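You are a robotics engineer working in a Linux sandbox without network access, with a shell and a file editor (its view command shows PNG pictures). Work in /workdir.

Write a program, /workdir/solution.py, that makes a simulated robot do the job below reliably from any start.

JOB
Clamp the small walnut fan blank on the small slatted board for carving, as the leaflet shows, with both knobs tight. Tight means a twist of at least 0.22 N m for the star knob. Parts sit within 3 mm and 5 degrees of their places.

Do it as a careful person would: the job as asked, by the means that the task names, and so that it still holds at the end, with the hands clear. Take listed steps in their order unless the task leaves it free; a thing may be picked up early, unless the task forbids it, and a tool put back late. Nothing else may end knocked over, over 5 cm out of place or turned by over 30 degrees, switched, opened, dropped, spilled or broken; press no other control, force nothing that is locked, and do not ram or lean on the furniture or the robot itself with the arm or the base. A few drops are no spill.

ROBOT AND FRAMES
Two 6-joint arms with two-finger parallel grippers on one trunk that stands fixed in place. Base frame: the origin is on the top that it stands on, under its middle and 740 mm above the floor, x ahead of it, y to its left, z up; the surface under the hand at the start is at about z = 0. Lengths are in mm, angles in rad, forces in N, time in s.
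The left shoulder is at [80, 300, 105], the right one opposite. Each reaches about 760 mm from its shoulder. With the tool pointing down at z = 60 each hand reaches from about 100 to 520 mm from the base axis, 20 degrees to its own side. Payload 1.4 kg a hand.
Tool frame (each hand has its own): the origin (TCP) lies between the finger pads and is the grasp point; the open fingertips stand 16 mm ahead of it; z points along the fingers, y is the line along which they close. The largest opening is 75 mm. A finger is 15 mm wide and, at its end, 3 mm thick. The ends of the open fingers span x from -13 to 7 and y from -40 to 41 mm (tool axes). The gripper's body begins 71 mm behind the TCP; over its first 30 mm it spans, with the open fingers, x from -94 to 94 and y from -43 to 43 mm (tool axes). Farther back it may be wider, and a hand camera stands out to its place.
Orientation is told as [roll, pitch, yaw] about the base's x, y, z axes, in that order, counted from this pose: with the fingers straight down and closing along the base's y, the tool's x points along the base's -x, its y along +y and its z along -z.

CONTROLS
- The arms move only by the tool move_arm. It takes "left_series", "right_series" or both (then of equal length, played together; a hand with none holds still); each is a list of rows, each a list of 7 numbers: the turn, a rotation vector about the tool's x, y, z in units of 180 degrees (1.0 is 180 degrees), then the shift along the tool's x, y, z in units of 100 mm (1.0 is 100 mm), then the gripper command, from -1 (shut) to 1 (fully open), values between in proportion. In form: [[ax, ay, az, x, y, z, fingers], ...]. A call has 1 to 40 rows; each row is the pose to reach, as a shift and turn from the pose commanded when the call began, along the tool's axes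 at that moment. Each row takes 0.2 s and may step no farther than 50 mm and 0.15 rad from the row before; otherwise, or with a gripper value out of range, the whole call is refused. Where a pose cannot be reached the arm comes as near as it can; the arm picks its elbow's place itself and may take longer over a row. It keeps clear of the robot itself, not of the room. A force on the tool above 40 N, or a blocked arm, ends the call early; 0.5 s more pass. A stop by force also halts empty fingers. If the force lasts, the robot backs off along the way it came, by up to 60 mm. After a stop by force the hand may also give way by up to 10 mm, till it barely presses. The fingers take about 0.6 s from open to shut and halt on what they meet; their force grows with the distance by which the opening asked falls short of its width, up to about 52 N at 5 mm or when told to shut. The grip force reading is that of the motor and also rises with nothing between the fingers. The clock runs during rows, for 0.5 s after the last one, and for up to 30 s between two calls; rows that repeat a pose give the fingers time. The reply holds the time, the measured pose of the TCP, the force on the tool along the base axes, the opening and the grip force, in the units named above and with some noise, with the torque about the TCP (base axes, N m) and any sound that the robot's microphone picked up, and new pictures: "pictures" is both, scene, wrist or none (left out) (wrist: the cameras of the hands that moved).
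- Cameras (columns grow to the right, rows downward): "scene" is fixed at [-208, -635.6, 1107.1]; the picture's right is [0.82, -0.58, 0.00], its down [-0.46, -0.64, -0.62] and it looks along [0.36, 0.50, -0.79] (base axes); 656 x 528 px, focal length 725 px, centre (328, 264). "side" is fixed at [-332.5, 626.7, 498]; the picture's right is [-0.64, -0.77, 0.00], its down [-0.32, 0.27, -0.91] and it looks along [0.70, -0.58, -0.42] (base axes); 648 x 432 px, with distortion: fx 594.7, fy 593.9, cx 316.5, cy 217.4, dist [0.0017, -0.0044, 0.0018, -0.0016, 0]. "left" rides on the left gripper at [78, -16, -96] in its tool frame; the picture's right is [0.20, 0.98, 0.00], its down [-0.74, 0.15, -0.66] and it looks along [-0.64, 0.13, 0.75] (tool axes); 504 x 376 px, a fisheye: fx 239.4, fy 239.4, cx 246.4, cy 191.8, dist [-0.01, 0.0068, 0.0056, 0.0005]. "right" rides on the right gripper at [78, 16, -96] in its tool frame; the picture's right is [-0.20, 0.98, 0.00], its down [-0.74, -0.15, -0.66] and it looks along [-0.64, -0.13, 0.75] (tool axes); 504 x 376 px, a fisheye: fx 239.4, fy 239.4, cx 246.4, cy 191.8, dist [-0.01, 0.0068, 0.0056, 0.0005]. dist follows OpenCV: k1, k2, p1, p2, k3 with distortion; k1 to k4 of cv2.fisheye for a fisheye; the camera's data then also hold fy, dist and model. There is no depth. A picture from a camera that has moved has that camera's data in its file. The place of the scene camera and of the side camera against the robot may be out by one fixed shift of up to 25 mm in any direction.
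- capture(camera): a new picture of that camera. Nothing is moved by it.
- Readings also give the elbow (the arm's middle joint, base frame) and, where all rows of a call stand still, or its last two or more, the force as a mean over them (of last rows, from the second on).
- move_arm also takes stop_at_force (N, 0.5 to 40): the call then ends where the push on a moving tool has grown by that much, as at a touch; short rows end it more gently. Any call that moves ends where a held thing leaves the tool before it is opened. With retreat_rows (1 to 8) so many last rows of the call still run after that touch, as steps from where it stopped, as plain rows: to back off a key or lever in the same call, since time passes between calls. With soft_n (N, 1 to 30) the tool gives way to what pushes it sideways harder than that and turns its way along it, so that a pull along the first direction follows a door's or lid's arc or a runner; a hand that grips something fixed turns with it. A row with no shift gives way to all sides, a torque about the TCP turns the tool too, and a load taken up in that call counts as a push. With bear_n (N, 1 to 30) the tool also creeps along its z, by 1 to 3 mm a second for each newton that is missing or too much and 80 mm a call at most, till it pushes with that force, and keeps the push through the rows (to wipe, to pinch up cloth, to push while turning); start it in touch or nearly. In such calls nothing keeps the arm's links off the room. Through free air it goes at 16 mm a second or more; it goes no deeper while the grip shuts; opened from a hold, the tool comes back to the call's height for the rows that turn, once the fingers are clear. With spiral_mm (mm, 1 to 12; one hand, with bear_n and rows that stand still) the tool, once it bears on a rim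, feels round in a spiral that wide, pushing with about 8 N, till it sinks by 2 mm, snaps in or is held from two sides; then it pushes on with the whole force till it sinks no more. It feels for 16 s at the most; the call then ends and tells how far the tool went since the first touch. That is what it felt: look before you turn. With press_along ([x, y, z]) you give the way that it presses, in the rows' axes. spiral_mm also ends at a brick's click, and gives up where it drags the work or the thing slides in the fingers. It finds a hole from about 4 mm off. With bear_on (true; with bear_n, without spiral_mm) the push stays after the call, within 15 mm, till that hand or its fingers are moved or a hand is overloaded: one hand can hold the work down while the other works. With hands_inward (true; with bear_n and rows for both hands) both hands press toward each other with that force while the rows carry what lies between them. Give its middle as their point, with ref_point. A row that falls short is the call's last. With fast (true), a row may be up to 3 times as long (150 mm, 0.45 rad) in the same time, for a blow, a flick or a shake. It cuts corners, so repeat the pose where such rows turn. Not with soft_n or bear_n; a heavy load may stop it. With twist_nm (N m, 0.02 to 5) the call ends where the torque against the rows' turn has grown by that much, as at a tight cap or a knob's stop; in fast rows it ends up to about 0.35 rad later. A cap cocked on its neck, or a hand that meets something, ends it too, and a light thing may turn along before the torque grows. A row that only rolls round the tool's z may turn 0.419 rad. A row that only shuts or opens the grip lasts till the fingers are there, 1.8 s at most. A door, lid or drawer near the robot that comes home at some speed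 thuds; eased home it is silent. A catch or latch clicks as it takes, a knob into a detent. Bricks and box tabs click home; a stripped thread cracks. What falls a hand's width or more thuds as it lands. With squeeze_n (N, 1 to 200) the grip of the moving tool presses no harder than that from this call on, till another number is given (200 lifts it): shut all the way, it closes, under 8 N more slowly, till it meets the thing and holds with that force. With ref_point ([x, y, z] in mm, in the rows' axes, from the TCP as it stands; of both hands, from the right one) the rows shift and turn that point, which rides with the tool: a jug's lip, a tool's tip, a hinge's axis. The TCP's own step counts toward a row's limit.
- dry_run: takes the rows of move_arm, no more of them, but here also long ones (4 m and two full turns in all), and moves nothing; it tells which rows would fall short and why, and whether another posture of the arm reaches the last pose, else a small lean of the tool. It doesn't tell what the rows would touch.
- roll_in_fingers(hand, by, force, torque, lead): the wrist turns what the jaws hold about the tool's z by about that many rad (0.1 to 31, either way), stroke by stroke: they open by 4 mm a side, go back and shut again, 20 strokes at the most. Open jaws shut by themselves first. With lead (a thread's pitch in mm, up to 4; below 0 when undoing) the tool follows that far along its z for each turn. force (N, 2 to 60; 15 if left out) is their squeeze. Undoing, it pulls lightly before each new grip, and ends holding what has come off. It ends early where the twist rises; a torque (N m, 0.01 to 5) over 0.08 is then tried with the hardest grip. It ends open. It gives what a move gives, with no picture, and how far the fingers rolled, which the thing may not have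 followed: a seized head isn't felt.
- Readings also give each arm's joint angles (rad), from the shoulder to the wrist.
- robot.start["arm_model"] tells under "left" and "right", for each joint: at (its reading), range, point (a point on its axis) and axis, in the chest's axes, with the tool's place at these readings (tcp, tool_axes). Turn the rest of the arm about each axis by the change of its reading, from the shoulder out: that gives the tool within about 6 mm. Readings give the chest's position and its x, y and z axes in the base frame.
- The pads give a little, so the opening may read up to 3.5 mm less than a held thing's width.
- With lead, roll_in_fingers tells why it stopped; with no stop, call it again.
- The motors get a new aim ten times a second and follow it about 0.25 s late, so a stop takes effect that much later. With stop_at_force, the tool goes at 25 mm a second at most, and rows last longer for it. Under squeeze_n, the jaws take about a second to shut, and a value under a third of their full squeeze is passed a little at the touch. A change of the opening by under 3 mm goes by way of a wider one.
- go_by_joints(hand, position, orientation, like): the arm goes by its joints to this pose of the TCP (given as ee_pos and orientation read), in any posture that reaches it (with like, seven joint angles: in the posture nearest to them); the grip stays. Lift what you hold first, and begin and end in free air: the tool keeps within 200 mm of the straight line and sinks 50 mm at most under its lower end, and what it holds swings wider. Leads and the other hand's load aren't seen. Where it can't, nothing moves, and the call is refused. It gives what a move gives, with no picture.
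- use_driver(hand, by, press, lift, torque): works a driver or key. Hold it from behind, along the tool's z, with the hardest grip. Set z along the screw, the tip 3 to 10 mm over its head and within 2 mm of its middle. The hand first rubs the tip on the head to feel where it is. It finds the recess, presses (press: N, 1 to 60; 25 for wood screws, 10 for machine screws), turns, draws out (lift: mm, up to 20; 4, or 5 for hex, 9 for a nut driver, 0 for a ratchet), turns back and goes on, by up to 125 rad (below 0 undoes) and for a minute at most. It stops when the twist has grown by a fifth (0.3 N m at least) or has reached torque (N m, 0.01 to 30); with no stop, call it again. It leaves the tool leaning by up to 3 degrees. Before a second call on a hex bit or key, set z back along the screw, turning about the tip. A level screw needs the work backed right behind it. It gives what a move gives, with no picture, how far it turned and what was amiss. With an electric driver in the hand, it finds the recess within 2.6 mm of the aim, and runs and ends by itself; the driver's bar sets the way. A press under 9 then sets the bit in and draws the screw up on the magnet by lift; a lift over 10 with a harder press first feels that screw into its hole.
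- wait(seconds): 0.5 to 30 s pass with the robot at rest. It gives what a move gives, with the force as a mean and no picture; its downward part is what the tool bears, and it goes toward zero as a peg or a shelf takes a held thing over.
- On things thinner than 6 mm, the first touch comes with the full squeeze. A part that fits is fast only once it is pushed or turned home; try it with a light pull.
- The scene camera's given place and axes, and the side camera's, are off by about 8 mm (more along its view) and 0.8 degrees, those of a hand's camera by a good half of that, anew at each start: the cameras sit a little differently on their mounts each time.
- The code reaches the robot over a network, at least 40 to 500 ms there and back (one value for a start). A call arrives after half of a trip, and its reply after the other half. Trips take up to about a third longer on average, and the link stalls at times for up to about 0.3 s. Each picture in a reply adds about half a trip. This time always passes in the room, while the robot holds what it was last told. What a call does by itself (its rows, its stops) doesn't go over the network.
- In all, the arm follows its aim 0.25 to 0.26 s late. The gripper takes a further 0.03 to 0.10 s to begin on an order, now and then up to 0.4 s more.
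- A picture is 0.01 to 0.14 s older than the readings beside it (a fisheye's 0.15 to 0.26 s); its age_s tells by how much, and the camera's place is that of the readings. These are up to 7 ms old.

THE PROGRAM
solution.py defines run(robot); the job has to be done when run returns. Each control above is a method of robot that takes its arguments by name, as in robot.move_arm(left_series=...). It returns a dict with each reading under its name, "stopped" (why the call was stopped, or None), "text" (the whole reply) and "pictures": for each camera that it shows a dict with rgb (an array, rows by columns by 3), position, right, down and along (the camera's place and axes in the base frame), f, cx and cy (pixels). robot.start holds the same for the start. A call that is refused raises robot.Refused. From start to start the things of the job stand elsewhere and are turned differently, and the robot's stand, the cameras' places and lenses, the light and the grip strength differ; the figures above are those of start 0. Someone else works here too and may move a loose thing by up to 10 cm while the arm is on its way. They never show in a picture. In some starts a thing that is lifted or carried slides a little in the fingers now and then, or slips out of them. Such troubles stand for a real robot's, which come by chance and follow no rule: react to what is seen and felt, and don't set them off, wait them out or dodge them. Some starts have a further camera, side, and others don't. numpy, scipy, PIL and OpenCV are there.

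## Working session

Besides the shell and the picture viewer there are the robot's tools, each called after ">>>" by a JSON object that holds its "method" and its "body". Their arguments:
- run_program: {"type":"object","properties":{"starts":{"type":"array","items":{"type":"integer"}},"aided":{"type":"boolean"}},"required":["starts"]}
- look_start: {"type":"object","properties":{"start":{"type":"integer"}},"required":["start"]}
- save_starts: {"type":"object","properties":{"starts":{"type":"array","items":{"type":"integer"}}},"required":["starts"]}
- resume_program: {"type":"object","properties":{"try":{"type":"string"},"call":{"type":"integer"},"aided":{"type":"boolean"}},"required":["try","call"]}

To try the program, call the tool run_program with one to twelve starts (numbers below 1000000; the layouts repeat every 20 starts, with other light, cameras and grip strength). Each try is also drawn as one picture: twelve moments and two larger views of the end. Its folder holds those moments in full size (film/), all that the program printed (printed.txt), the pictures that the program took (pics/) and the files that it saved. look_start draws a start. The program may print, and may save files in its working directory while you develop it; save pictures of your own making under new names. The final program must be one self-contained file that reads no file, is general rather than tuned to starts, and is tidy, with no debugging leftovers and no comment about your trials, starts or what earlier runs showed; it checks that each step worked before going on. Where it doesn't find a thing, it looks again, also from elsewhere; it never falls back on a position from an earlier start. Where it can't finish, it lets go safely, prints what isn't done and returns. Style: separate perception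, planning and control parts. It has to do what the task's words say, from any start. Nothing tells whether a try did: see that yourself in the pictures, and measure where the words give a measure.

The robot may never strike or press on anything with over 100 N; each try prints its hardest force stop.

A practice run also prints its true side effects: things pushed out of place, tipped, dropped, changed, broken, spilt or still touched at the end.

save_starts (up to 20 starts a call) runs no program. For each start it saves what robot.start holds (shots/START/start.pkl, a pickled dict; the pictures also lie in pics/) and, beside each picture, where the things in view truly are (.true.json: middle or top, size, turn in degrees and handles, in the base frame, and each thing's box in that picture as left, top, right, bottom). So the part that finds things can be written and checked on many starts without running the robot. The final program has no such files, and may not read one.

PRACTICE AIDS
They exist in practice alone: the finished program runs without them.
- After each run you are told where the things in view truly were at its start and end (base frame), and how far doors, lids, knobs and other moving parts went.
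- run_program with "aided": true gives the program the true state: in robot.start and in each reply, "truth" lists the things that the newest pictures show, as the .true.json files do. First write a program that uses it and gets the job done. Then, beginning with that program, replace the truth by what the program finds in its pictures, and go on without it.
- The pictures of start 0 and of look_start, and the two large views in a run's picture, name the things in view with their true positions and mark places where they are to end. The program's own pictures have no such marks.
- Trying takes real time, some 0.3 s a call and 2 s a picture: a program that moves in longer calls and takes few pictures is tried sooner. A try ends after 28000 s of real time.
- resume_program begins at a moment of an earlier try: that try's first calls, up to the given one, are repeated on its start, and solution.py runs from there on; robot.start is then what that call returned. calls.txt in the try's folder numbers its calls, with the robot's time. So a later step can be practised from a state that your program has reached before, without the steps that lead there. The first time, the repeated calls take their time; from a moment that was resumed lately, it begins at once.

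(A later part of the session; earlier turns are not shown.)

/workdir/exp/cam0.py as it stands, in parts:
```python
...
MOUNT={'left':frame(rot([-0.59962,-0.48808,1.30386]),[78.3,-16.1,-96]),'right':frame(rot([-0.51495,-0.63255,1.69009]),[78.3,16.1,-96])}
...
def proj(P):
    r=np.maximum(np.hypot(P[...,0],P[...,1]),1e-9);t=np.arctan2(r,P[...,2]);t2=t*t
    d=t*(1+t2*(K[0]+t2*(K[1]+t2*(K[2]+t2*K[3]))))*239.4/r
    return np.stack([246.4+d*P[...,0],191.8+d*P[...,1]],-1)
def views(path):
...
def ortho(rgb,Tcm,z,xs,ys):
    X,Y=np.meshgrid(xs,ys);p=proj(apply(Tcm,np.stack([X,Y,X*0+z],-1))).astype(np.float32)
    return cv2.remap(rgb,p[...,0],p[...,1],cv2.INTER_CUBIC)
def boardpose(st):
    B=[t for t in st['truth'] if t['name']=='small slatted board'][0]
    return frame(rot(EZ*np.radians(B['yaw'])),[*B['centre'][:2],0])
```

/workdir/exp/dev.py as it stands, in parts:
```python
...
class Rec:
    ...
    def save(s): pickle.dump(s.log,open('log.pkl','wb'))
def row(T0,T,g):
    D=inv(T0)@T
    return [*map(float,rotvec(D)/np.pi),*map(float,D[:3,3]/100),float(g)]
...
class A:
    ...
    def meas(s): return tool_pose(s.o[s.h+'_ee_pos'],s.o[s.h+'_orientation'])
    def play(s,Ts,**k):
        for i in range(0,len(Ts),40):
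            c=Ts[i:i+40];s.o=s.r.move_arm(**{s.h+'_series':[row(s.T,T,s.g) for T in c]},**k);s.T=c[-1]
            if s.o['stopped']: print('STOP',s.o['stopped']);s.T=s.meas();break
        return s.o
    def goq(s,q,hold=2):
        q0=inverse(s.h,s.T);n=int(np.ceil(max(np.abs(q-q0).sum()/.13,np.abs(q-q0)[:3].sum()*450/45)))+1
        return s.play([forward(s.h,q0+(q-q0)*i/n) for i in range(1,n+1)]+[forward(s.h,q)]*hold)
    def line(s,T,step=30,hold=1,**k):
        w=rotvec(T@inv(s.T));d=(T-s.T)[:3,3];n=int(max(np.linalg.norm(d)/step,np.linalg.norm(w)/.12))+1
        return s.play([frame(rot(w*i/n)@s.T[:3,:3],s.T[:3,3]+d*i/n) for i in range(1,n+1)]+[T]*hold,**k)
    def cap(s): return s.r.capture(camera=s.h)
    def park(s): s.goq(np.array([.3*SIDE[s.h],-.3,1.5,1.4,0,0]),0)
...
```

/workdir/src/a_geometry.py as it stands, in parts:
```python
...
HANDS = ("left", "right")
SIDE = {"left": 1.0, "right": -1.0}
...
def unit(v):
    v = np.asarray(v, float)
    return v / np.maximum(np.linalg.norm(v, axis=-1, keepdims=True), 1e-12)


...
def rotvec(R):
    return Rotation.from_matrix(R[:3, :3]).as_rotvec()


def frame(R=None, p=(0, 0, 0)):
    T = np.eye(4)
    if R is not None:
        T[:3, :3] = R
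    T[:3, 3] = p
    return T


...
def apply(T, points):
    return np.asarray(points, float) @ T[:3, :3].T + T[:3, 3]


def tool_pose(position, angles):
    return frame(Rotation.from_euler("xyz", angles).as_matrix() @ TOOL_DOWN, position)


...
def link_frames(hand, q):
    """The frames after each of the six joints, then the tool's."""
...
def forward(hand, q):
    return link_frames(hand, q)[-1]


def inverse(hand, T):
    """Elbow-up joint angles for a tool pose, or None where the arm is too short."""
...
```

View /workdir/v/a.png

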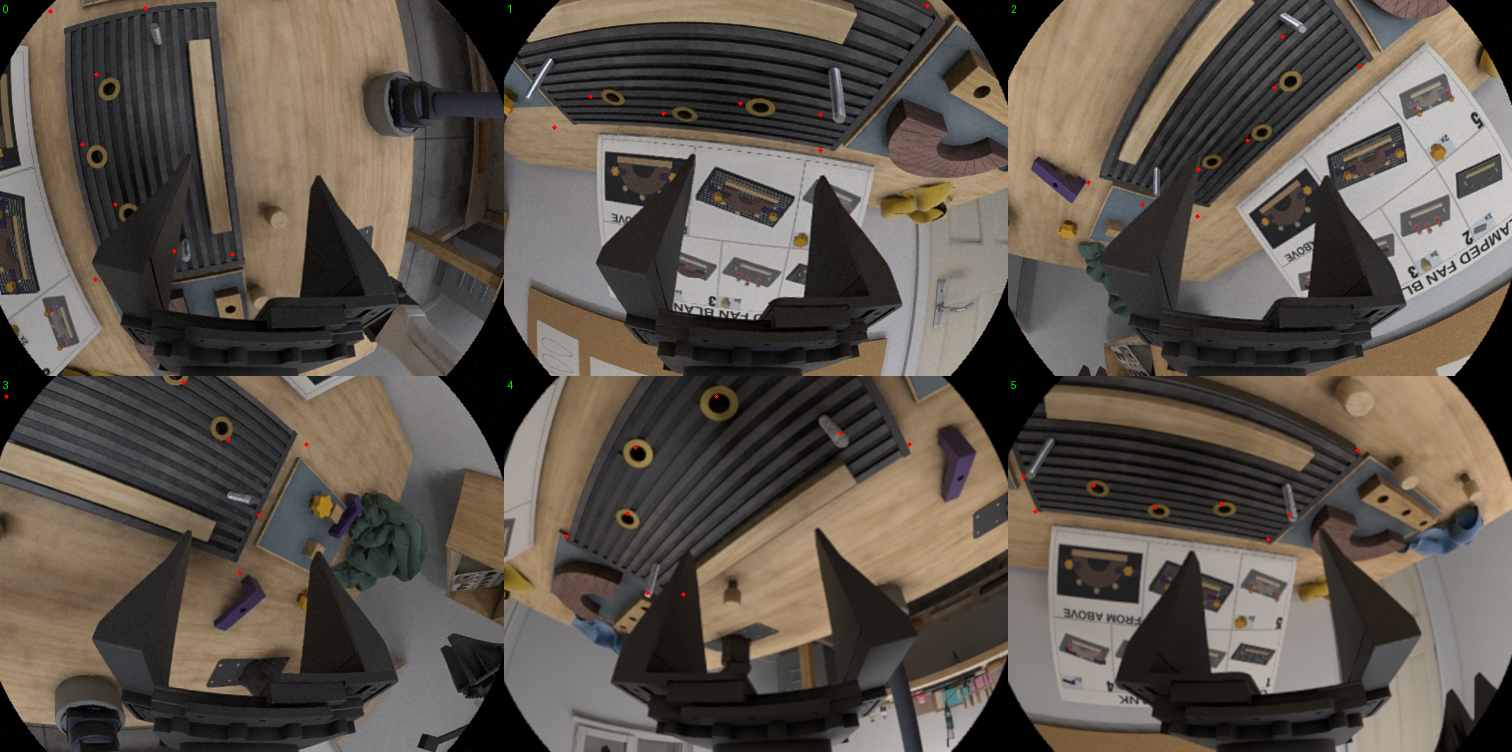

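```bash
cd /workdir; cat > exp/bfit.py <<'E'
import sys;sys.path.insert(0,'/workdir/exp')
from cam0 import *
G0=dict(top=22,ring=22.3,ro=12,ri=7.3,hx=70,hy=33.5,hm=58,fl=105,f0=-77,f1=-55,fz=34,su=113,sv=-23,sr=4,rim=22,bl=160,bw=90)
def model(g):
    P=[];D=[];N=[];Kd=[]   # point, tangent, direction to brighter side, kind
    a=np.linspace(0,2*np.pi,20,endpoint=False);c=np.c_[np.cos(a),np.sin(a),0*a];t=np.c_[-np.sin(a),np.cos(a),0*a]
    def add(p,d,n,k):
        P.append(p);D.append(np.broadcast_to(d,p.shape));N.append(np.broadcast_to(n,p.shape));Kd.extend([k]*len(p))
    for x,y in((0,g['hm']),(g['hx'],g['hy']),(-g['hx'],g['hy'])):
        add(c*g['ro']+[x,y,g['ring']],t,-c,0);add(c*g['ri']+[x,y,g['ring']],t,c,0)
    def rect(x0,x1,y0,y1,z,sg,k,n1,n2):
        for (A,B,n,m) in(((x0,y0),(x1,y0),-EY,n1),((x0,y1),(x1,y1),EY,n1),((x0,y0),(x0,y1),-EX,n2),((x1,y0),(x1,y1),EX,n2)):
            s=(np.arange(m)[:,None]+.7)/(m+.4);A=np.array([*A,z]);B=np.array([*B,z]);add(A+(B-A)*s,unit(B-A),n*sg,k)
    rect(-g['fl'],g['fl'],g['f0'],g['f1'],g['fz'],-1,1,30,8)
    rect(-g['fl'],g['fl'],g['f0'],g['f1'],g['top'],-1,2,15,4)
    rect(-g['bl'],g['bl'],-g['bw'],g['bw'],g['rim'],1,3,30,15)
    return np.vstack(P),np.vstack(D),np.vstack(N),np.array(Kd)
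def fmask(V):
    m=np.max([v['rgb'].max(2) for v in V],0);sat=np.max([v['rgb'][...,0].astype(int)-v['rgb'][...,2] for v in V],0)
    return cv2.erode(((sat>35)|(m>150)).astype(np.uint8),np.ones((11,11),np.uint8))
def samp(im,p): return cv2.remap(im,p[...,0].astype(np.float32),p[...,1].astype(np.float32),cv2.INTER_LINEAR)
def match(v,M,g,reach):
    P,D,N,Kd=model(g);eye=inv(M)[:3,3];f=((eye-P)*N).sum(1)
    use=(Kd==0)|((Kd==1)&(f>8))|((Kd==2)&(f<-30))|((Kd==3)&(f<-8))
    p=proj(apply(M,P));t=unit(proj(apply(M,P+D*.3))-p);n=np.c_[-t[:,1],t[:,0]];n*=np.sign(((proj(apply(M,P+N*.3))-p)*n).sum(1))[:,None]
    use&=(samp(v['mask'],p[None])[0]>0)&(p[:,1]>4)
    s=np.arange(-reach-1,reach+1.01,.5);pr=sum(samp(v['g'],p[:,None]+n[:,None]*s[None,:,None]+k*t[:,None]) for k in(-1,0,1))/3
    gr=pr[:,2:]-pr[:,:-2];k=gr[:,1:-1].argmax(1)+1;i=np.arange(len(k));a,b,c=gr[i,k-1],gr[i,k],gr[i,k+1]
    off=s[k+1]+.5*np.clip(.5*(a-c)/np.minimum(a-2*b+c,-1e-6),-.5,.5);use&=(b>5)&(b>=a)&(b>=c)
    return np.where(use)[0],(p+n*off[:,None])[use],n[use]
def nudge(x): return frame(rot(x[3:]/200),x[:3])
def coarse(v,M,g):
    P,D,N,Kd=model(g);w=np.where(Kd==0,1.,.5);ex=np.where(Kd==0,2.2,5)[:,None];A=apply(M,P+N*ex);B=apply(M,P-N*ex)
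    im=cv2.GaussianBlur(np.log(v['g']+10),(0,0),1.2)
    r=np.radians(np.arange(-7,7.1,.9));W=np.stack(np.meshgrid(r,r,r[::2]),-1).reshape(-1,3);R=Rotation.from_rotvec(W).as_matrix()
    pa=proj(A@R.transpose(0,2,1));pb=proj(B@R.transpose(0,2,1))
    sc=((samp(im,pa)-samp(im,pb))*samp(v['mask'],pa)*samp(v['mask'],pb)*w).sum(1)
    return frame(R[sc.argmax()])@M
def pnp(v,M,g,reaches=(7,5,3,2)):
    P=model(g)[0]
    for reach in reaches:
        i,tg,n=match(v,M,g,reach)
        if len(i)<40:return M,0,9
        f=lambda x:((proj(apply(nudge(x)@M,P[i]))-tg)*n).sum(1)
        r=least_squares(f,np.zeros(6),loss='cauchy',f_scale=reach/5);M=nudge(r.x)@M
    v['m_']=(i,tg,n);v['J']=r.jac
    return M,(np.abs(r.fun)<.7).sum(),np.median(np.abs(r.fun))
def load(s):
    st,V=views(f'/workdir/runs/004_start{s}');B=boardpose(st)
    for h in HANDS:
        m=fmask([v for v in V if v['h']==h])
        for v in V:
            if v['h']==h:v['mask']=m;v['g']=cv2.GaussianBlur(v['rgb'][...,:2].astype(np.float32).mean(2),(0,0),.6)
    return st,V,B
if __name__=='__main__':
    g=dict(G0);All=[]
    for s in(0,13,18):
        st,V,B=load(s)
        for h in HANDS:
            for v in [v for v in V if v['h']==h][7:23]:
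                v['M'],n,e=pnp(v,coarse(v,inv(v['C'])@B,g),g)
                if n>100:All.append(v)
    keys=[k for k in g if k not in('su','sv','sr','ring','bl')]
    for it in range(4):
        H=0;b=0
        P0=model(g)[0];dP=[(model({**g,k:g[k]+.01})[0]-P0) for k in keys]
        for v in All:
            v['M'],v['n'],v['e']=pnp(v,v['M'],g,(3,2));i,tg,n=v['m_']
            f=lambda x,P:((proj(apply(nudge(x)@v['M'],P[i]))-tg)*n).sum(1)
            z=np.zeros(6);r=f(z,P0);w=1/np.sqrt(1+(r/.4)**2)
            A=np.array([(f(e*.01,P0)-r)/.01 for e in np.eye(6)]).T*w[:,None];Bm=np.array([(f(z,P0+d)-r)/.01 for d in dP]).T*w[:,None]
            Bm-=A@np.linalg.lstsq(A,Bm,rcond=None)[0];H=H+Bm.T@Bm;b=b+Bm.T@(r*w)
        d=-np.linalg.solve(H,b)
        for k,x in zip(keys,d):g[k]+=x*1.3
        print(len(All),np.median([v['e'] for v in All]),{k:round(float(x),2) for k,x in g.items()})
    pickle.dump((g,[{k:v[k] for k in('M','rgb','mask','n','e')} for v in All]),open('/workdir/v/bfit.pkl','wb'))
E
time python3 exp/bfit.py; cat > t1.py <<'E'
import sys;sys.path.insert(0,'exp')
from bfit import *
g,All=pickle.load(open('v/bfit.pkl','rb'))
xs=np.arange(-170,170,.25);ys=np.arange(100,-100,-.25)
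S=0;W=0
for v in All:
    o=ortho(v['rgb'],v['M'],g['ring']-.3,xs,ys).astype(np.float32);m=ortho(v['mask'],v['M'],22,xs,ys).astype(np.float32)
    e=inv(v['M'])[:3,3];X,Y=np.meshgrid(xs,ys);w=m/((X-e[0])**2+(Y-e[1])**2+e[2]**2)**2
    S=S+o*w[...,None];W=W+w
im=S/W[...,None];cv2.imwrite('v/a.png',(255*(im/255)**.7)[...,::-1])
p=im[:,(np.abs(xs)>125)&(np.abs(xs)<150)].mean((1,2));d=np.diff(p)
from scipy.signal import find_peaks
print(ys[find_peaks(d,prominence=.8)[0]]-.125,ys[find_peaks(-d,prominence=.8)[0]]-.125)
E
python3 t1.py
```

```text
83 0.34968372914549556 {'top': 21.44, 'ring': 22.3, 'ro': 12.59, 'ri': 6.82, 'hx': 69.25, 'hy': 34.4, 'hm': 58.25, 'fl': 104.83, 'f0': -76.54, 'f1': -54.85, 'fz': 33.47, 'su': 113.0, 'sv': -23.0, 'sr': 4.0, 'rim': 21.05, 'bl': 160.0, 'bw': 88.8}
83 0.12403699728823737 {'top': 21.93, 'ring': 22.3, 'ro': 12.53, 'ri': 6.86, 'hx': 69.3, 'hy': 34.46, 'hm': 58.34, 'fl': 104.86, 'f0': -76.57, 'f1': -54.8, 'fz': 33.65, 'su': 113.0, 'sv': -23.0, 'sr': 4.0, 'rim': 21.06, 'bl': 160.0, 'bw': 88.62}
83 0.11611746589861646 {'top': 22.27, 'ring': 22.3, 'ro': 12.53, 'ri': 6.85, 'hx': 69.28, 'hy': 34.48, 'hm': 58.34, 'fl': 104.8, 'f0': -76.56, 'f1': -54.76, 'fz': 33.81, 'su': 113.0, 'sv': -23.0, 'sr': 4.0, 'rim': 21.02, 'bl': 160.0, 'bw': 88.58}
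83 0.11215482744899953 {'top': 22.4, 'ring': 22.3, 'ro': 12.53, 'ri': 6.85, 'hx': 69.27, 'hy': 34.47, 'hm': 58.33, 'fl': 104.76, 'f0': -76.56, 'f1': -54.76, 'fz': 33.88, 'su': 113.0, 'sv': -23.0, 'sr': 4.0, 'rim': 20.99, 'bl': 160.0, 'bw': 88.57}
[ 83.62  73.62  59.62  45.88  31.88  21.62  17.88   8.12   3.88  -5.88 -10.38 -20.38 -24.12 -34.12 -38.12 -47.88 -52.12 -61.62 -66.12 -75.38 -80.12 -89.12
 -97.38] [ 88.38  80.38  66.12  52.12  38.12  24.12  19.62  10.38   5.88  -3.62  -8.12 -17.62 -22.12 -31.62 -36.12 -45.38 -50.12 -59.62 -64.12 -73.62 -78.12 -87.38
 -90.88]
real	0m23.097s
user	0m22.560s
sys	0m1.669s
[ WARN:0@20.651] global loadsave.cpp:1063 imwrite_ Unsupported depth image for selected encoder is fallbacked to CV_8U.
```

View /workdir/v/a.png

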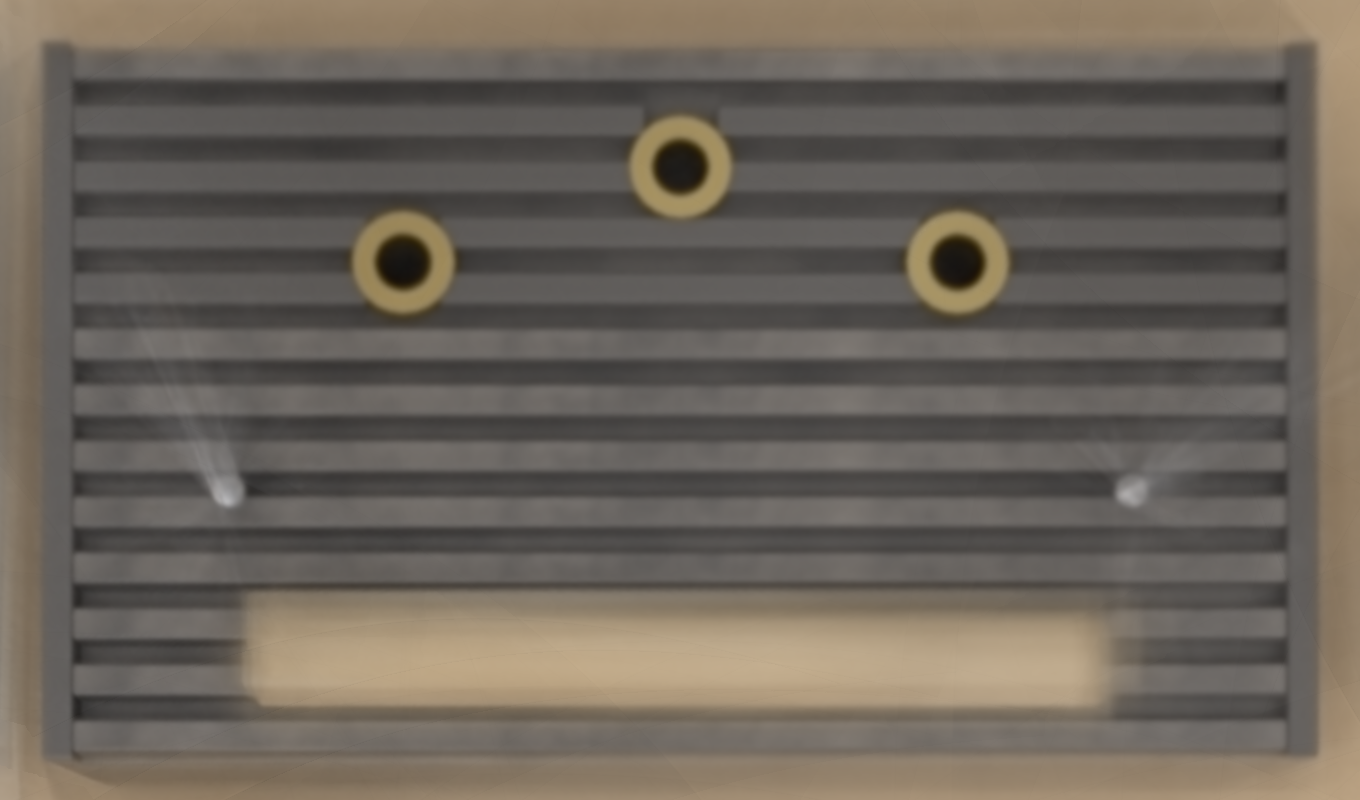

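```bash
cd /workdir
cat > exp/poses.py <<'E'
from bfit import *
g=dict(G0,ro=12.5,ri=6.9,hx=69.57,hy=34.05,bw=88.5,rim=21.3)
out={}
for s in(0,5,8,12,13,18):
    st,V,B=load(s)
    for h in HANDS:
        o=[]
        for k,v in enumerate([v for v in V if v['h']==h]):
            M,n,e=pnp(v,coarse(v,inv(v['C'])@B,g),g)
            if n>80 and e<.25:o.append(dict(k=k,q=v['q'],M=M,H=v['J'].T@v['J'],n=n,e=e,m=v['m']))
        out[s,h]=(B,o)
pickle.dump(out,open('/workdir/v/poses.pkl','wb'))
E
python3 exp/poses.py
cat > exp/cal.py <<'E'
from bfit import *
D=pickle.load(open('/workdir/v/poses.pkl','rb'))
def grav(h,q):
    F=link_frames(h,q);ms=[(1,[0,0,130],1.2),(2,[-30,0,130],1.0),(3,[0,0,50],.45),(4,[0,0,20],.4),(5,[10,0,80],.7)]
    ax=[EZ,EY,EY,EY,EX,EZ]
    return np.array([sum(m*9.81e-3*np.cross(apply(F[k],c)-F[j][:3,3],-EZ)@(F[j][:3,:3]@ax[j]) for k,c,m in ms if k>=j) for j in range(6)])
def fit(B,o,h,use,show=False):
    G=[grav(h,v['q']) for v in o]
    sig=np.r_[[.4,.4,.002,3],[.05]*6,[4]*3,[1.4]*3,[.01*('g' in use)]*6,[3*('b' in use)]*6,[.02*('s' in use)]*6,[3*('t' in use)]*3,[10*('t' in use)]*3]
    def res(x):
        x=x*sig;Bm=B@frame(rot(EZ*x[2]),[x[0],x[1],x[3]]);R=[]
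        for v,g in zip(o,G):
            T=frame(None,ARM_BASE[h])@nudge(x[22:28])@frame(None,-ARM_BASE[h])@forward(h,v['q']+x[4:10]+x[16:22]*g+x[28:34]*v['q'])@nudge(x[34:40])@MOUNT[h]@nudge(x[10:16])
            E=v['M']@inv(Bm)@T;R.append(np.r_[E[:3,3],rotvec(E)*200])
        return np.array(R)
    W=[np.linalg.cholesky(np.linalg.inv(np.linalg.inv(v['H'])*1+np.eye(6)*.25)).T for v in o]
    r=least_squares(lambda x:np.r_[np.concatenate([w@e for w,e in zip(W,res(x))]),x],np.zeros(len(sig)),loss='soft_l1',f_scale=2)
    return r.x*sig,res(r.x),r.cost
if __name__=='__main__':
  for (s,h),(B,o) in D.items():
    x,R,c=fit(B,o,h,'')
    print(s,h,len(o),'z %.1f'%x[3],'off',np.degrees(x[4:10]),'mnt',x[10:16],'mad',np.median(np.abs(R),0)*1.5,int(c),[int(fit(B,o,h,u)[2]) for u in('g','b','s','t','gbst')])
E
time python3 exp/cal.py
```

```text
0 left 24 z 6.4 off [-0.25 -0.79  0.69 -3.51  0.45  1.65] mnt [-4.79  0.49 -6.22 -0.01 -0.39  0.24] mad [2.25 1.58 1.24 0.88 1.47 1.07] 119 [109, 41, 101, 119, 33]
0 right 18 z 4.3 off [ 0.13  0.23 -0.11  0.13  0.64 -0.79] mnt [-1.11 -1.88 -3.65 -0.9   0.23  0.22] mad [1.59 1.24 0.95 1.03 0.81 0.74] 44 [36, 37, 34, 43, 25]
5 left 24 z 4.0 off [0.21 0.4  0.42 1.74 0.18 3.39] mnt [-0.34  2.03 -2.11 -1.33  0.44  0.69] mad [1.18 1.36 0.75 0.83 1.09 0.92] 121 [100, 44, 97, 120, 29]
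5 right 10 z 2.5 off [-0.74  0.81 -0.74  1.23 -0.99 -2.46] mnt [-4.13 -0.36 -2.33 -1.88 -0.76 -0.5 ] mad [1.66 1.99 0.9  1.5  1.78 1.76] 47 [39, 25, 39, 46, 14]
8 left 24 z 5.9 off [ 0.9  -0.49  0.81 -0.46  2.29  2.78] mnt [ 4.61  1.04 -2.21 -0.12  1.4   0.98] mad [1.4  0.95 1.38 0.83 1.3  0.93] 66 [53, 36, 57, 65, 28]
8 right 17 z 3.9 off [-0.24 -0.08  0.81 -0.8  -1.15 -2.36] mnt [ 0.76  0.03 -5.09 -0.1   1.28  0.75] mad [1.43 1.25 0.65 1.04 0.78 0.62] 37 [31, 27, 31, 36, 16]
12 left 22 z 0.4 off [-1.62 -0.04  0.79  0.12 -3.52  2.18] mnt [-1.72 -1.46 -4.72 -1.17 -1.26 -0.63] mad [1.42 1.23 0.81 1.55 1.03 1.24] 108 [88, 45, 74, 107, 28]
12 right 15 z 1.1 off [-1.08  1.1  -0.04  2.26 -0.27 -2.3 ] mnt [ 0.35 -0.37 -2.3  -1.22  0.08 -0.17] mad [1.74 0.94 0.89 1.17 0.7  0.87] 67 [51, 30, 57, 67, 22]
13 left 23 z 7.0 off [-1.26 -0.57  0.41 -2.62 -1.54  2.5 ] mnt [ 2.9   0.67 -2.97 -0.28 -0.74 -0.7 ] mad [1.83 1.61 1.11 0.37 1.07 0.67] 95 [80, 43, 74, 94, 33]
13 right 16 z 5.8 off [ 0.94 -0.45  0.69 -1.56  0.15 -3.98] mnt [ 4.22 -0.36  8.52  1.31  0.72 -0.04] mad [1.68 1.58 0.97 1.22 1.16 0.64] 52 [44, 33, 42, 50, 23]
18 left 20 z 2.7 off [ 1.51  1.23 -0.14  2.79  1.41  1.57] mnt [ 0.    5.59  6.61 -0.02 -0.27 -0.15] mad [1.76 1.72 1.17 1.37 1.12 0.93] 151 [138, 59, 129, 150, 44]
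18 right 23 z 4.5 off [-0.43  0.16  0.08  0.52  0.48  3.23] mnt [ 2.45  0.   -2.54 -1.46 -0.26 -0.22] mad [1.   1.15 0.57 0.79 0.69 0.77] 62 [54, 37, 51, 61, 26]
real	2m50.773s
user	3m52.748s
sys	0m0.064s
```

```bash
cd /workdir; export OMP_NUM_THREADS=1 OPENBLAS_NUM_THREADS=1; cat > exp/cal.py <<'E'
from bfit import *
D=pickle.load(open('/workdir/v/poses.pkl','rb'))
ax=[EZ,EY,EY,EY,EX,EZ]
def moments(h,q):
    F=link_frames(h,q);ms=[(1,[0,0,130],1.2),(2,[-30,0,130],1.0),(3,[0,0,50],.45),(4,[0,0,20],.4),(5,[10,0,80],.7)]
    return np.array([sum(m*9.81e-3*np.cross(apply(F[k],c)-F[j][:3,3],-EZ) for k,c,m in ms if k>=j)@F[j][:3,:3] for j in range(6)])
def adj(T):
    R=T[:3,:3];p=T[:3,3];A=np.zeros((6,6));A[:3,:3]=R;A[3:,3:]=R;A[:3,3:]=np.cross(p,R.T).T/200;return A
def cols(h,v,B,x):
    q=v['q'];F=link_frames(h,q+x[:6]/200);C=F[-1]@MOUNT[h]@nudge(x[6:12]);Ci=inv(C);Ms=v['mom']
    A=[adj(Ci@f) for f in F];J=np.array([A[j][:,3:]@ax[j] for j in range(6)]).T
    g=np.array([Ms[j]@ax[j] for j in range(6)])
    c={'o':(J,10),'m':(np.eye(6),[4,4,4,1.4,1.4,1.4]),'B':(adj(Ci@B),[.4,.4,3,.01,.01,.5]),
       'g':(J*g,2),'T':(adj(Ci@B)[:,3:5],3),'X':(adj(Ci@B)[:,:2],4),'s':(J*q,4),'t':(A[6],[3,3,3,10,10,10]),
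       'f':(np.array([A[j][:,3:]@Ms[j] for j in range(6)]).T,2),'k':(J*np.tanh(g/.03),2),'d':(J*v['dir'],2),
       'l':(np.hstack([a[:,:3] for a in A[:6]]),2),'a':(np.hstack([a[:,3:] for a in A[:6]]),2),'h':(np.c_[J*np.sin(2*q),J*np.cos(2*q),J*np.sin(q),J*np.cos(q)],2),
       'c':(np.r_[apply(Ci@B,[0,0,22]),0,0,0][:,None],.01)}
    E=Ci@B@inv(v['M']);return c,np.r_[E[:3,3],rotvec(E)*200]
def fit(B,o,h,use,noise=.3):
    x=np.zeros(12)
    for it in range(3):
        Js=[];ys=[];Ws=[]
        for v in o:
            c,y=cols(h,v,B,x);J=np.hstack([c[u][0] for u in use]);sig=np.concatenate([np.ones(c[u][0].shape[1])*c[u][1] for u in use])
            Js.append(J);ys.append(y+J[:,:12]@x[:12]);Ws.append(np.linalg.cholesky(np.linalg.inv(np.linalg.inv(v['H'])*.5+np.eye(6)*noise**2)).T*v.get('w',1))
        A=np.vstack([w@j for w,j in zip(Ws,Js)])*sig;b=np.concatenate([w@y for w,y in zip(Ws,ys)]);H=A.T@A+np.eye(len(sig));z=np.linalg.solve(H,A.T@b);x=z*sig
    R=np.array([y-j@x for y,j in zip(ys,Js)]);r=(b-A@z).reshape(-1,6)
    return x,R,(r**2).sum()+z@z+np.linalg.slogdet(H)[1],(r**2).sum(1)
for (s,h),(B,o) in D.items():
    for i,v in enumerate(o):
        v['mom']=moments(h,v['q']);v['dir']=np.sign(v['q']-o[i-1]['q'])
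    x,R,c,r=fit(B,o,h,'omBgTX');o[:]=[v for v,e in zip(o,r) if e<60]
if __name__=='__main__':
    for u in sys.argv[1].split(','): print(u,int(sum(fit(B,o,h,'omB'+u)[2] for (s,h),(B,o) in D.items())),end=' | ')
    print()
    for (s,h),(B,o) in D.items():
        x,R,c,r=fit(B,o,h,'omB'+sys.argv[2]);print(s,h[0],len(o),'z %.1f'%x[14],x[6:9].round(1),x[18:].round(1),'mad',(np.median(np.abs(R),0)*1.5).round(1))
E
time python3 exp/cal.py ,g,T,X,c,TX,TXg,TXf,TXgs,TXgt,TXgk,TXgd,TXgl,TXga,TXgh,TXgc TXgc
```

```text
 6566 | g 5705 | T 5246 | X 4926 | c 5999 | TX 3466 | TXg 3040 | TXf 2997 | TXgs 3179 | TXgt 3142 | TXgk 3102 | TXgd 2919 | TXgl 3115 | TXga 3160 | TXgh 3245 | TXgc 3055 | 
0 l 24 z -0.1 [-4.6 -1.3 -4.1] [  2.7   0.4   0.5 -12.2   0.    0.2   0.3   0.7   2.4   0.9   0. ] mad [1.3 1.  0.9 0.6 0.6 0.5]
0 r 18 z -1.5 [-1.1 -2.1 -3.5] [ 1.9  0.1 -0.7  2.6  0.   0.2  0.1  1.4  2.9  1.6  0. ] mad [0.8 1.1 1.1 0.6 1.  0.6]
5 l 24 z -2.4 [ 0.3  1.2 -0.6] [ 2.8  0.8 -0.  11.2  0.   0.1  0.3  1.6  2.7  0.4  0. ] mad [0.9 0.9 0.8 0.3 0.5 0.5]
5 r 10 z 1.0 [-4.2  1.5 -2. ] [ 4.1  0.2  0.   7.6  0.   0.3 -0.1  1.9  2.4  1.   0. ] mad [2.1 1.1 0.8 0.8 1.1 0.7]
8 l 24 z -3.7 [ 5.1  0.2 -0.9] [2.2 0.7 1.7 0.3 0.  0.1 0.  1.3 2.6 0.8 0. ] mad [0.8 0.9 0.5 0.4 0.5 0.4]
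8 r 17 z -3.8 [ 0.7  0.3 -5.2] [ 1.9 -0.9  0.8  4.4  0.   0.3  0.2  0.8  2.   0.8  0. ] mad [0.8 1.3 0.7 0.7 0.8 0.6]
12 l 22 z 4.2 [-2.1 -1.8 -4.3] [ 1.1  4.3 -8.1  4.4  0.   0.2 -0.1  2.9  2.2  0.4  0. ] mad [1.  0.7 0.6 0.5 0.7 0.7]
12 r 15 z -3.3 [-0.1  1.6 -4.7] [ -0.5   3.2 -11.6  -2.4   0.    0.2   0.3   0.    2.3   0.5   0. ] mad [0.6 0.8 0.6 0.7 0.4 0.4]
13 l 23 z -2.8 [ 3.  -1.  -0.7] [ 1.9  0.5 -0.7 -7.5  0.   0.3  0.2  0.8  2.6  0.9 -0. ] mad [0.7 1.  0.7 0.9 0.6 0.4]
13 r 16 z -3.1 [ 4.3 -1.4 10. ] [ 0.4 -0.4 -4.6 -8.3  0.   0.2  0.1  1.   1.8  0.5  0. ] mad [1.5 1.3 0.8 0.8 1.3 0.7]
18 l 20 z -4.3 [0.9 5.7 6.3] [ -1.3   4.  -15.5   1.2   0.    0.1   0.4   1.7   2.2  -0.    0. ] mad [1.3 1.3 0.7 0.8 0.4 0.6]
18 r 23 z -3.1 [ 2.2  0.4 -3.1] [ 0.1  1.7 -8.3  2.8  0.   0.1  0.2  1.6  1.   1.5  0. ] mad [0.8 0.8 0.5 0.7 0.6 0.5]
real	0m7.844s
user	0m7.659s
sys	0m0.084s
```

```bash
cd /workdir; export OMP_NUM_THREADS=1 OPENBLAS_NUM_THREADS=1; cat > exp/cal2.py <<'E'
from cal import *
import cal
oc=cal.cols
def cols(h,v,B,x):
    c,y=oc(h,v,B,x);F=link_frames(h,v['q']+x[:6]/200);Ci=inv(F[-1]@MOUNT[h]@nudge(x[6:12]));A=adj(Ci@frame(None,ARM_BASE[h]))
    c['X']=(A[:,:3],10);c['T']=(A[:,3:],3);c['B']=(c['B'][0],[.3,.3,.01,.01,.01,.3]);c['P']=(A[:,4:5],3)
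    return c,y
cal.cols=cols
if __name__=='__main__':
  for u in sys.argv[1].split(','): print(u,int(sum(fit(B,o,h,'omB'+u)[2] for (s,h),(B,o) in D.items())),end=' | ')
  print()
  u='omB'+sys.argv[2]
  for (s,h),(B,o) in D.items():
    x,R,c,r=fit(B,o,h,u)
    E=[]
    for p in([400,297*SIDE[h],122],[330,50*SIDE[h],60],[200,250*SIDE[h],30]):
        T=tool_pose(p,[0,0,0]);q=inverse(h,T);v=dict(q=q,mom=moments(h,q),dir=np.zeros(6),M=np.eye(4));cc,_=cols(h,v,B,x*0)
        d=np.hstack([cc[k][0]*(k not in 'mB') for k in u])@x;E.append((T@MOUNT[h]@nudge(d)@inv(MOUNT[h])-T)[:3,3].round(0))
    print(s,h[0],x[18:].round(1),*E)
E
time python3 exp/cal2.py X,Xg,XTg,XPg,XTgd,XTf,XTfd,XTgh,XTgs,Xgh,Xgs,Xga,XTgl XTgd
```

```text
X 4891 | Xg 4224 | XTg 3027 | XPg 3054 | XTgd 2919 | XTf 2990 | XTfd 2901 | XTgh 3237 | XTgs 3172 | Xgh 4188 | Xgs 4304 | Xga 4061 | XTgl 3103 | 
0 l [-15.2  -0.1  -1.9   0.2  -3.    0.1   0.    0.1   0.2   0.9   2.8   0.4  -0.4   0.    0.1  -0.   -0.1  -0.1] [-1.  1. -4.] [-3. -8. -4.] [-1. -4. -4.]
0 r [ 1.3  0.1 -5.1 -0.  -2.   0.1  0.   0.2  0.   1.5  2.7  0.4 -0.5 -0.1 -0.   0.1 -0.1 -0.3] [ 1. -0. -5.] [ 1. -1. -6.] [ 1. -1. -5.]
5 l [ 9.5  0.5 -5.1  0.6 -3.1 -0.   0.   0.1  0.3  1.7  3.1 -0.2 -0.4  0.   0.   0.  -0.  -0. ] [-0.  1. -3.] [ 1.  8. -5.] [ 0.  4. -3.]
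5 r [ 5.  -0.4 -5.3  0.1 -3.9 -0.1  0.   0.2 -0.1  1.6  2.8  0.3 -0.2 -0.2 -0.  -0.1  0.1 -0.5] [ 0.  1. -2.] [ 0. -3. -4.] [ 0. -0. -3.]
8 l [-2.  -1.2 -4.8  0.6 -2.3  0.4  0.   0.1  0.2  1.4  2.8  0.1 -0.4  0.  -0.  -0.  -0.1  0.1] [-3.  1. -3.] [-1.  2. -4.] [-3. -3. -5.]
8 r [ 2.7 -1.2 -5.5 -1.2 -1.8 -0.   0.   0.2 -0.2  0.9  1.3  0.4 -0.4 -0.1  0.  -0.  -0.2  0.1] [ 2.  2. -6.] [-1. -1. -7.] [ 0.  0. -7.]
12 l [ 5.6 -4.2 -3.3 -1.5 -4.3 -0.4  0.   0.1 -0.2  2.5  2.   0.5 -0.5 -0.  -0.  -0.1 -0.1  0.1] [ 1.  1. -4.] [ 3.  3. -6.] [ 2.  6. -5.]
12 r [ 10.9   2.8 -11.3  -0.1  -3.3  -0.1   0.    0.3   0.2  -0.    0.8   0.3  -0.3  -0.1  -0.1   0.   -0.3  -0.2] [-4.  1. -6.] [-0. -8. -8.] [-3. -1. -8.]
13 l [-10.2   1.5  -2.6   0.4  -2.2  -0.3   0.    0.2   0.2   1.    2.8   0.3  -0.3  -0.   -0.1  -0.1  -0.1  -0.2] [ 1.  1. -4.] [-3. -6. -6.] [ 2.  1. -4.]
13 r [-9.8  4.9 -4.4 -0.4 -0.5 -0.1  0.   0.2  0.1  0.9  1.3  0.3 -0.3 -0.1  0.  -0.  -0.1  0.1] [-4. -1. -6.] [-4.  3. -6.] [-4.  2. -5.]
18 l [13.7 -1.9 -9.2  1.2 -4.   0.4  0.   0.1  0.3  1.7  2.1 -0.  -0.4 -0.   0.   0.   0.   0.4] [-2.  1. -5.] [ 4. 11. -7.] [-1.  1. -5.]
18 r [ 7.2 -3.1 -7.7 -0.5 -1.5  0.1  0.   0.1  0.3  0.9  0.4  0.5 -0.5 -0.1 -0.  -0.1 -0.1 -0.2] [ 3.  2. -6.] [ 2. -1. -8.] [ 3. -1. -7.]
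real	0m8.315s
user	0m8.243s
sys	0m0.056s
```

```bash
cd /workdir
cat > solution.py <<'E'
import sys;sys.path.insert(0,'/workdir/exp')
from dev import *
def run(robot):
    r=Rec(robot);t=time.time()
    try: main(r)
    finally: r.save();print('real',time.time()-t)
def main(r):
    arms={h:A(r,h) for h in HANDS}
    for a in arms.values(): a.park()
    a=arms['left'];b=arms['right']
    def err(tag=''): 
        print(tag,a.o['t'],(a.meas()-a.T)[:3,3].round(1),((inverse(a.h,a.meas())-inverse(a.h,a.T))*1000).round(0),a.o[a.h+'_force'])
    if abs(r.start['left_ee_pos'][0]-394.2)<.2:
        a.goq(inverse('left',tool_pose([300,80,215],[0,-.9,-1.3])))
        for yaw,pit in((0,0),(.8,-.1),(1.57,-.2),(2.4,-.1),(-.8,0)):
            for g in (1,-1):
                b.g=g;b.goq(inverse('right',tool_pose([320,-70,70],[0,pit,yaw])),4);a.cap();b.cap();r.capture(camera='side');r.capture(camera='scene')
        a.park();b.g=1;b.park()
        for c in (a,b):
            c.goq(inverse(c.h,tool_pose([180,150*SIDE[c.h],130],[0,0,-1.57*SIDE[c.h]])))
            for g in(1,.5,0,-.5,-1,1):
                c.g=g;c.play([c.T]*5);c.cap();print(g,c.o[c.h+'_gripper_width'],c.o[c.h+'_gripper_force'])
            c.park()
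        return
    T=tool_pose([340,30,120],[0,0,-.8])
    a.g=-1;a.goq(inverse('left',T),0);err('arr')
    for i in range(6): a.o=r.wait(seconds=1);err('wait')
    for d,n in(([0,0,-30],2),([0,0,30],2),([0,0,-30],30),([3,0,0],1),([0,1,0],1)):
        T=T.copy();T[:3,3]+=d;a.line(T,step=np.linalg.norm(d)/n+.001,hold=0);err(str(d))
        for i in range(4): a.play([T]*2);err('  hold')
    for i in range(6):
        T=T.copy();T[2,3]-=2;a.line(T,step=.41,hold=0);err('slow')
    U=T.copy();U[2,3]=25;a.o=r.move_arm(left_series=[row(T,T+(U-T)*i/25,-1) for i in range(1,26)],stop_at_force=12);print(a.o['stopped'],[l for l in a.o['text'].split('\n') if not l.startswith(('right','chest'))])
    for i in range(3): a.o=r.wait(seconds=1);print(a.o['left_ee_pos'],a.o['left_force'])
    for i in range(5):
        a.o=r.move_arm(left_series=[[0,0,0,0,0,.02,-1]]*3);print('push',a.o['left_ee_pos'],a.o['left_orientation'],a.o['left_force'],a.o['stopped']);a.cap()
    for i in range(3): a.o=r.wait(seconds=2);print(a.o['left_ee_pos'],a.o['left_force'])
    a.o=r.move_arm(left_series=[[0,0,0,0,0,-.3,-1]]*30);print('up 30',a.o['left_ee_pos'],a.o['left_orientation'],a.o['left_force'],a.o['stopped']);a.cap()
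    a.o=r.move_arm(left_series=[[0,0,0,0,0,0,-1]]*20,bear_n=5);print('bear',a.o['stopped'],[l for l in a.o['text'].split('\n') if not l.startswith(('right','chest'))]);a.cap()
    a.o=r.wait(seconds=2);print(a.o['left_ee_pos'],a.o['left_force'])
    a.o=r.move_arm(left_series=[[0,0,0,0,0,-.3,-1]]*30);print('up 30',a.o['left_ee_pos'],a.o['left_orientation'],a.o['left_force'],a.o['stopped'])
    print(r.dry_run(left_series=[[0,0,0,0,0,-.3,-1],[0,0,0,0,0,-3,-1]])['text'])
E
```

```text
(no output)
```

>>> {"method": "run_program", "body": {"starts": [0,14], "aided": true}}

```text
start 0: the program ran to its end; ended at 114 s after 85 calls; force stops 0; side effects: none; picture: runs/005_start0/film.png
truly, at the start (base frame, mm): small slatted board middle [350.0, 30.0, 34.0], turned -90.0 degrees; small walnut fan blank middle [398.0, 320.0, 20.0], turned -90.0 degrees; pine bench dog middle [247.0, 252.0, 19.0], turned 138.0 degrees; pine bench dog middle [194.0, 375.0, 19.0], turned -38.0 degrees; pine bench dog middle [216.0, 134.0, 19.0], turned -46.0 degrees; hold-down clamp middle [400.0, -305.0, 20.0], turned 156.0 degrees; hold-down clamp middle [202.0, -174.0, 8.0], turned 168.0 degrees; star knob middle [233.0, -318.0, 13.0], turned 64.0 degrees; star knob middle [382.0, -228.0, 22.0], turned -114.0 degrees; blank board middle [360.0, 320.0, 14.0], turned -90.0 degrees; clamp board middle [353.0, -259.0, 16.0], turned -92.0 degrees; green t-shirt middle [408.0, -460.0, 44.0], its own corners (two of the hem, then the upper outer ends) [[400.0, -366.0, 3.0], [427.0, -470.0, 2.0], [279.0, -379.0, 12.0], [467.0, -391.0, 1.0]], the middle of its top edge [376.0, -570.0, 4.0], 12% lying open; blue duster middle [284.0, 524.0, 15.0], its own corners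 [[260.0, 517.0, 6.0], [215.0, 492.0, 1.0], [394.0, 495.0, 1.0], [390.0, 620.0, 1.0]], 35% lying open; yellow duster middle [601.0, 471.0, 17.0], its own corners [[516.0, 501.0, 1.0], [499.0, 463.0, 1.0], [676.0, 467.0, 1.0], [649.0, 538.0, 3.0]], 29% lying open; clamping leaflet middle [600.0, 76.0, 133.0], turned -89.0 degrees
truly, at the end (base frame, mm): small slatted board middle [350.0, 30.0, 34.0], turned -90.0 degrees; small walnut fan blank middle [398.0, 320.0, 20.0], turned -90.0 degrees; pine bench dog middle [247.0, 252.0, 19.0], turned 138.0 degrees; pine bench dog middle [194.0, 375.0, 19.0], turned -38.0 degrees; pine bench dog middle [216.0, 134.0, 19.0], turned -46.0 degrees; hold-down clamp middle [400.0, -305.0, 20.0], turned 156.0 degrees; hold-down clamp middle [202.0, -174.0, 8.0], turned 168.0 degrees; star knob middle [233.0, -318.0, 13.0], turned 64.0 degrees; star knob middle [382.0, -228.0, 22.0], turned -114.0 degrees; green t-shirt middle [408.0, -460.0, 44.0], its own corners (two of the hem, then the upper outer ends) [[400.0, -366.0, 3.0], [427.0, -470.0, 2.0], [279.0, -379.0, 12.0], [467.0, -391.0, 1.0]], the middle of its top edge [376.0, -570.0, 4.0], 12% lying open; blank board middle [360.0, 320.0, 14.0], turned -90.0 degrees; clamp board middle [353.0, -259.0, 16.0], turned -92.0 degrees; blue duster middle [284.0, 524.0, 15.0], its own corners [[260.0, 517.0, 6.0], [215.0, 492.0, 1.0], [394.0, 495.0, 1.0], [390.0, 620.0, 1.0]], 35% lying open; yellow duster middle [601.0, 471.0, 17.0], its own corners [[516.0, 501.0, 1.0], [499.0, 463.0, 1.0], [676.0, 467.0, 1.0], [649.0, 538.0, 3.0]], 29% lying open
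1 75.0 0.2
0.5 55.9 0.0
0 38.0 0.1
-0.5 19.1 0.0
-1 0.0 39.9
1 75.0 0.1
1 75.0 0.1
0.5 55.9 0.1
0 38.0 0.1
-0.5 19.1 0.1
-1 0.0 39.6
1 74.8 0.0
real 167.61057710647583

start 14: the program ran to its end; ended at 127 s after 66 calls; force stops 0; side effects: none; picture: runs/005_start14/film.png
truly, at the start (base frame, mm): small slatted board middle [350.0, 30.0, 34.0], turned -90.0 degrees; small walnut fan blank middle [398.0, 320.0, 20.0], turned -90.0 degrees; pine bench dog middle [252.0, 330.0, 19.0], turned 102.0 degrees; pine bench dog middle [221.0, 198.0, 19.0], turned -170.0 degrees; pine bench dog middle [475.0, 47.0, 19.0], turned 123.0 degrees; hold-down clamp middle [389.0, -303.0, 26.0], turned 104.0 degrees; hold-down clamp middle [409.0, -170.0, 12.0], turned -177.0 degrees; star knob middle [224.0, -218.0, 13.0], turned -175.0 degrees; star knob middle [233.0, -336.0, 13.0], turned 88.0 degrees; blank board middle [360.0, 320.0, 14.0], turned -90.0 degrees; clamp board middle [340.0, -255.0, 16.0], turned -90.0 degrees; green t-shirt middle [408.0, -460.0, 44.0], its own corners (two of the hem, then the upper outer ends) [[400.0, -366.0, 3.0], [427.0, -470.0, 2.0], [279.0, -379.0, 12.0], [467.0, -391.0, 1.0]], the middle of its top edge [376.0, -570.0, 4.0], 12% lying open; blue duster middle [284.0, 524.0, 15.0], its own corners [[260.0, 517.0, 6.0], [215.0, 492.0, 1.0], [394.0, 495.0, 1.0], [390.0, 620.0, 1.0]], 35% lying open; yellow duster middle [601.0, 471.0, 17.0], its own corners [[516.0, 501.0, 1.0], [499.0, 463.0, 1.0], [676.0, 467.0, 1.0], [649.0, 538.0, 3.0]], 29% lying open; clamping leaflet middle [605.0, 30.0, 133.0], turned -90.0 degrees; folded green t-shirt middle [474.0, -384.0, -271.0], turned -89.0 degrees
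truly, at the end (base frame, mm): small slatted board middle [350.0, 30.0, 34.0], turned -90.0 degrees; small walnut fan blank middle [398.0, 320.0, 20.0], turned -90.0 degrees; pine bench dog middle [252.0, 330.0, 19.0], turned 102.0 degrees; pine bench dog middle [221.0, 198.0, 19.0], turned -170.0 degrees; pine bench dog middle [475.0, 47.0, 19.0], turned 123.0 degrees; hold-down clamp middle [389.0, -303.0, 26.0], turned 104.0 degrees; hold-down clamp middle [409.0, -170.0, 12.0], turned -177.0 degrees; star knob middle [224.0, -218.0, 13.0], turned -175.0 degrees; star knob middle [233.0, -336.0, 13.0], turned 88.0 degrees; clamping leaflet middle [605.0, 30.0, 133.0], turned -90.0 degrees; green t-shirt middle [408.0, -460.0, 44.0], its own corners (two of the hem, then the upper outer ends) [[400.0, -366.0, 3.0], [427.0, -470.0, 2.0], [279.0, -379.0, 12.0], [467.0, -391.0, 1.0]], the middle of its top edge [376.0, -570.0, 4.0], 12% lying open; blank board middle [360.0, 320.0, 14.0], turned -90.0 degrees; clamp board middle [340.0, -255.0, 16.0], turned -90.0 degrees
2]
  hold 59.0 [-1.5 -0.1 -0.1] [-3. -5.  9. -4.  0. -2.] [-1.7, 1.9, -0.6]
  hold 60.3 [-1.5 -0.1  0. ] [-3. -5.  8. -3.  0. -2.] [0.1, 1.8, -1.5]
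  hold 61.6 [-1.5 -0.1  0. ] [-3. -5.  8. -3.  0. -2.] [-1.1, 0.4, -1.3]
  hold 62.8 [-1.4 -0.1  0. ] [-3. -5.  8. -3.  0. -2.] [-0.8, 0.3, 0.1]
slow 64.7 [-0.6 -1.   1.8] [-3. -4. -1.  0.  0. -2.] [-2.0, 1.3, 0.1]
slow 66.5 [ 0.  -0.8  2.5] [-1. -2. -7.  4.  0. -2.] [0.3, -0.5, 0.4]
slow 68.4 [ 0.1 -0.4  1.3] [-0. -3. -1.  0.  0. -1.] [2.0, -1.1, 1.2]
slow 70.2 [0.1 0.4 0.7] [ 1. -1. -1.  2.  0. -0.] [1.0, -0.6, -0.3]
slow 72.1 [ 0.4 -0.3  2.3] [ 0. -1. -8.  6.  0. -1.] [0.1, 0.8, -0.8]
slow 74.0 [ 0.5 -0.5  2.1] [-0.  0. -9.  6.  0.  1.] [0.6, -0.4, 0.2]
None ['t: 79.9', 'left_ee_pos: [343.8, 29.6, 44.6]', 'left_orientation: [0.002, -0.023, -0.799]', 'left_force: [2.6, -2.5, 8.9]', 'left_moment: [0.05, -0.02, -0.04]', 'left_gripper_width: 0.0', 'left_gripper_force: 39.2', 'left_joint angles: [0.766, 0.651, 0.0, 1.278, 1.19, 1.571, -0.035]', 'left_elbow: [190.1, 174.9, 315.0]', "left joints allow a turn about the tool's z of: [2.094, -2.094]"]
[343.8, 29.6, 44.7] [1.1, -1.0, 8.0]
[343.8, 29.6, 44.7] [1.8, -2.1, 8.3]
[343.8, 29.6, 44.7] [1.0, -1.4, 8.6]
push [343.6, 29.4, 44.5] [0.002, -0.03, -0.802] [1.5, -2.0, 8.8] None
push [343.7, 29.6, 44.4] [0.002, -0.032, -0.801] [1.1, -2.2, 10.1] None
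push [343.7, 29.7, 44.3] [0.002, -0.035, -0.799] [1.4, -1.0, 11.2] None
push [343.8, 29.7, 44.1] [0.002, -0.035, -0.799] [2.3, -2.2, 13.6] None
push [343.6, 29.4, 43.8] [0.002, -0.035, -0.799] [2.1, -2.9, 13.5] None
[343.6, 29.5, 43.8] [2.6, -2.4, 13.2]
[343.6, 29.5, 43.8] [2.1, -2.9, 12.8]
[343.6, 29.5, 43.8] [2.3, -2.3, 13.5]
up 30 [341.9, 30.8, 50.0] [0.0, -0.014, -0.801] [-2.2, 2.1, -0.4] None
bear None ['t: 115.9', 'left_ee_pos: [342.6, 29.7, 44.9]', 'left_orientation: [0.0, -0.017, -0.801]', 'left_force: [1.7, -0.7, 6.2]', 'left_mean force: [1.38, -1.45, 5.57]', 'left_moment: [-0.02, -0.01, 0.01]', 'left_gripper_width: 0.0', 'left_gripper_force: 38.9', 'left_joint angles: [0.766, 0.653, 0.0, 1.274, 1.197, 1.571, -0.035]', 'left_elbow: [189.9, 175.0, 315.1]', "left joints allow a turn about the tool's z of: [2.094, -2.094]"]
[342.6, 29.7, 44.9] [0.7, -1.5, 5.7]
up 30 [342.3, 31.3, 63.9] [0.0, -0.009, -0.801] [-1.7, 2.2, -0.6] None
left hand would fall short: row 2 (row 2: joint 4 at its end (1 is at the shoulder); short by 241.0 mm and 0.0 rad; no clear posture reaches the last pose from here)
real 130.23710203170776
```

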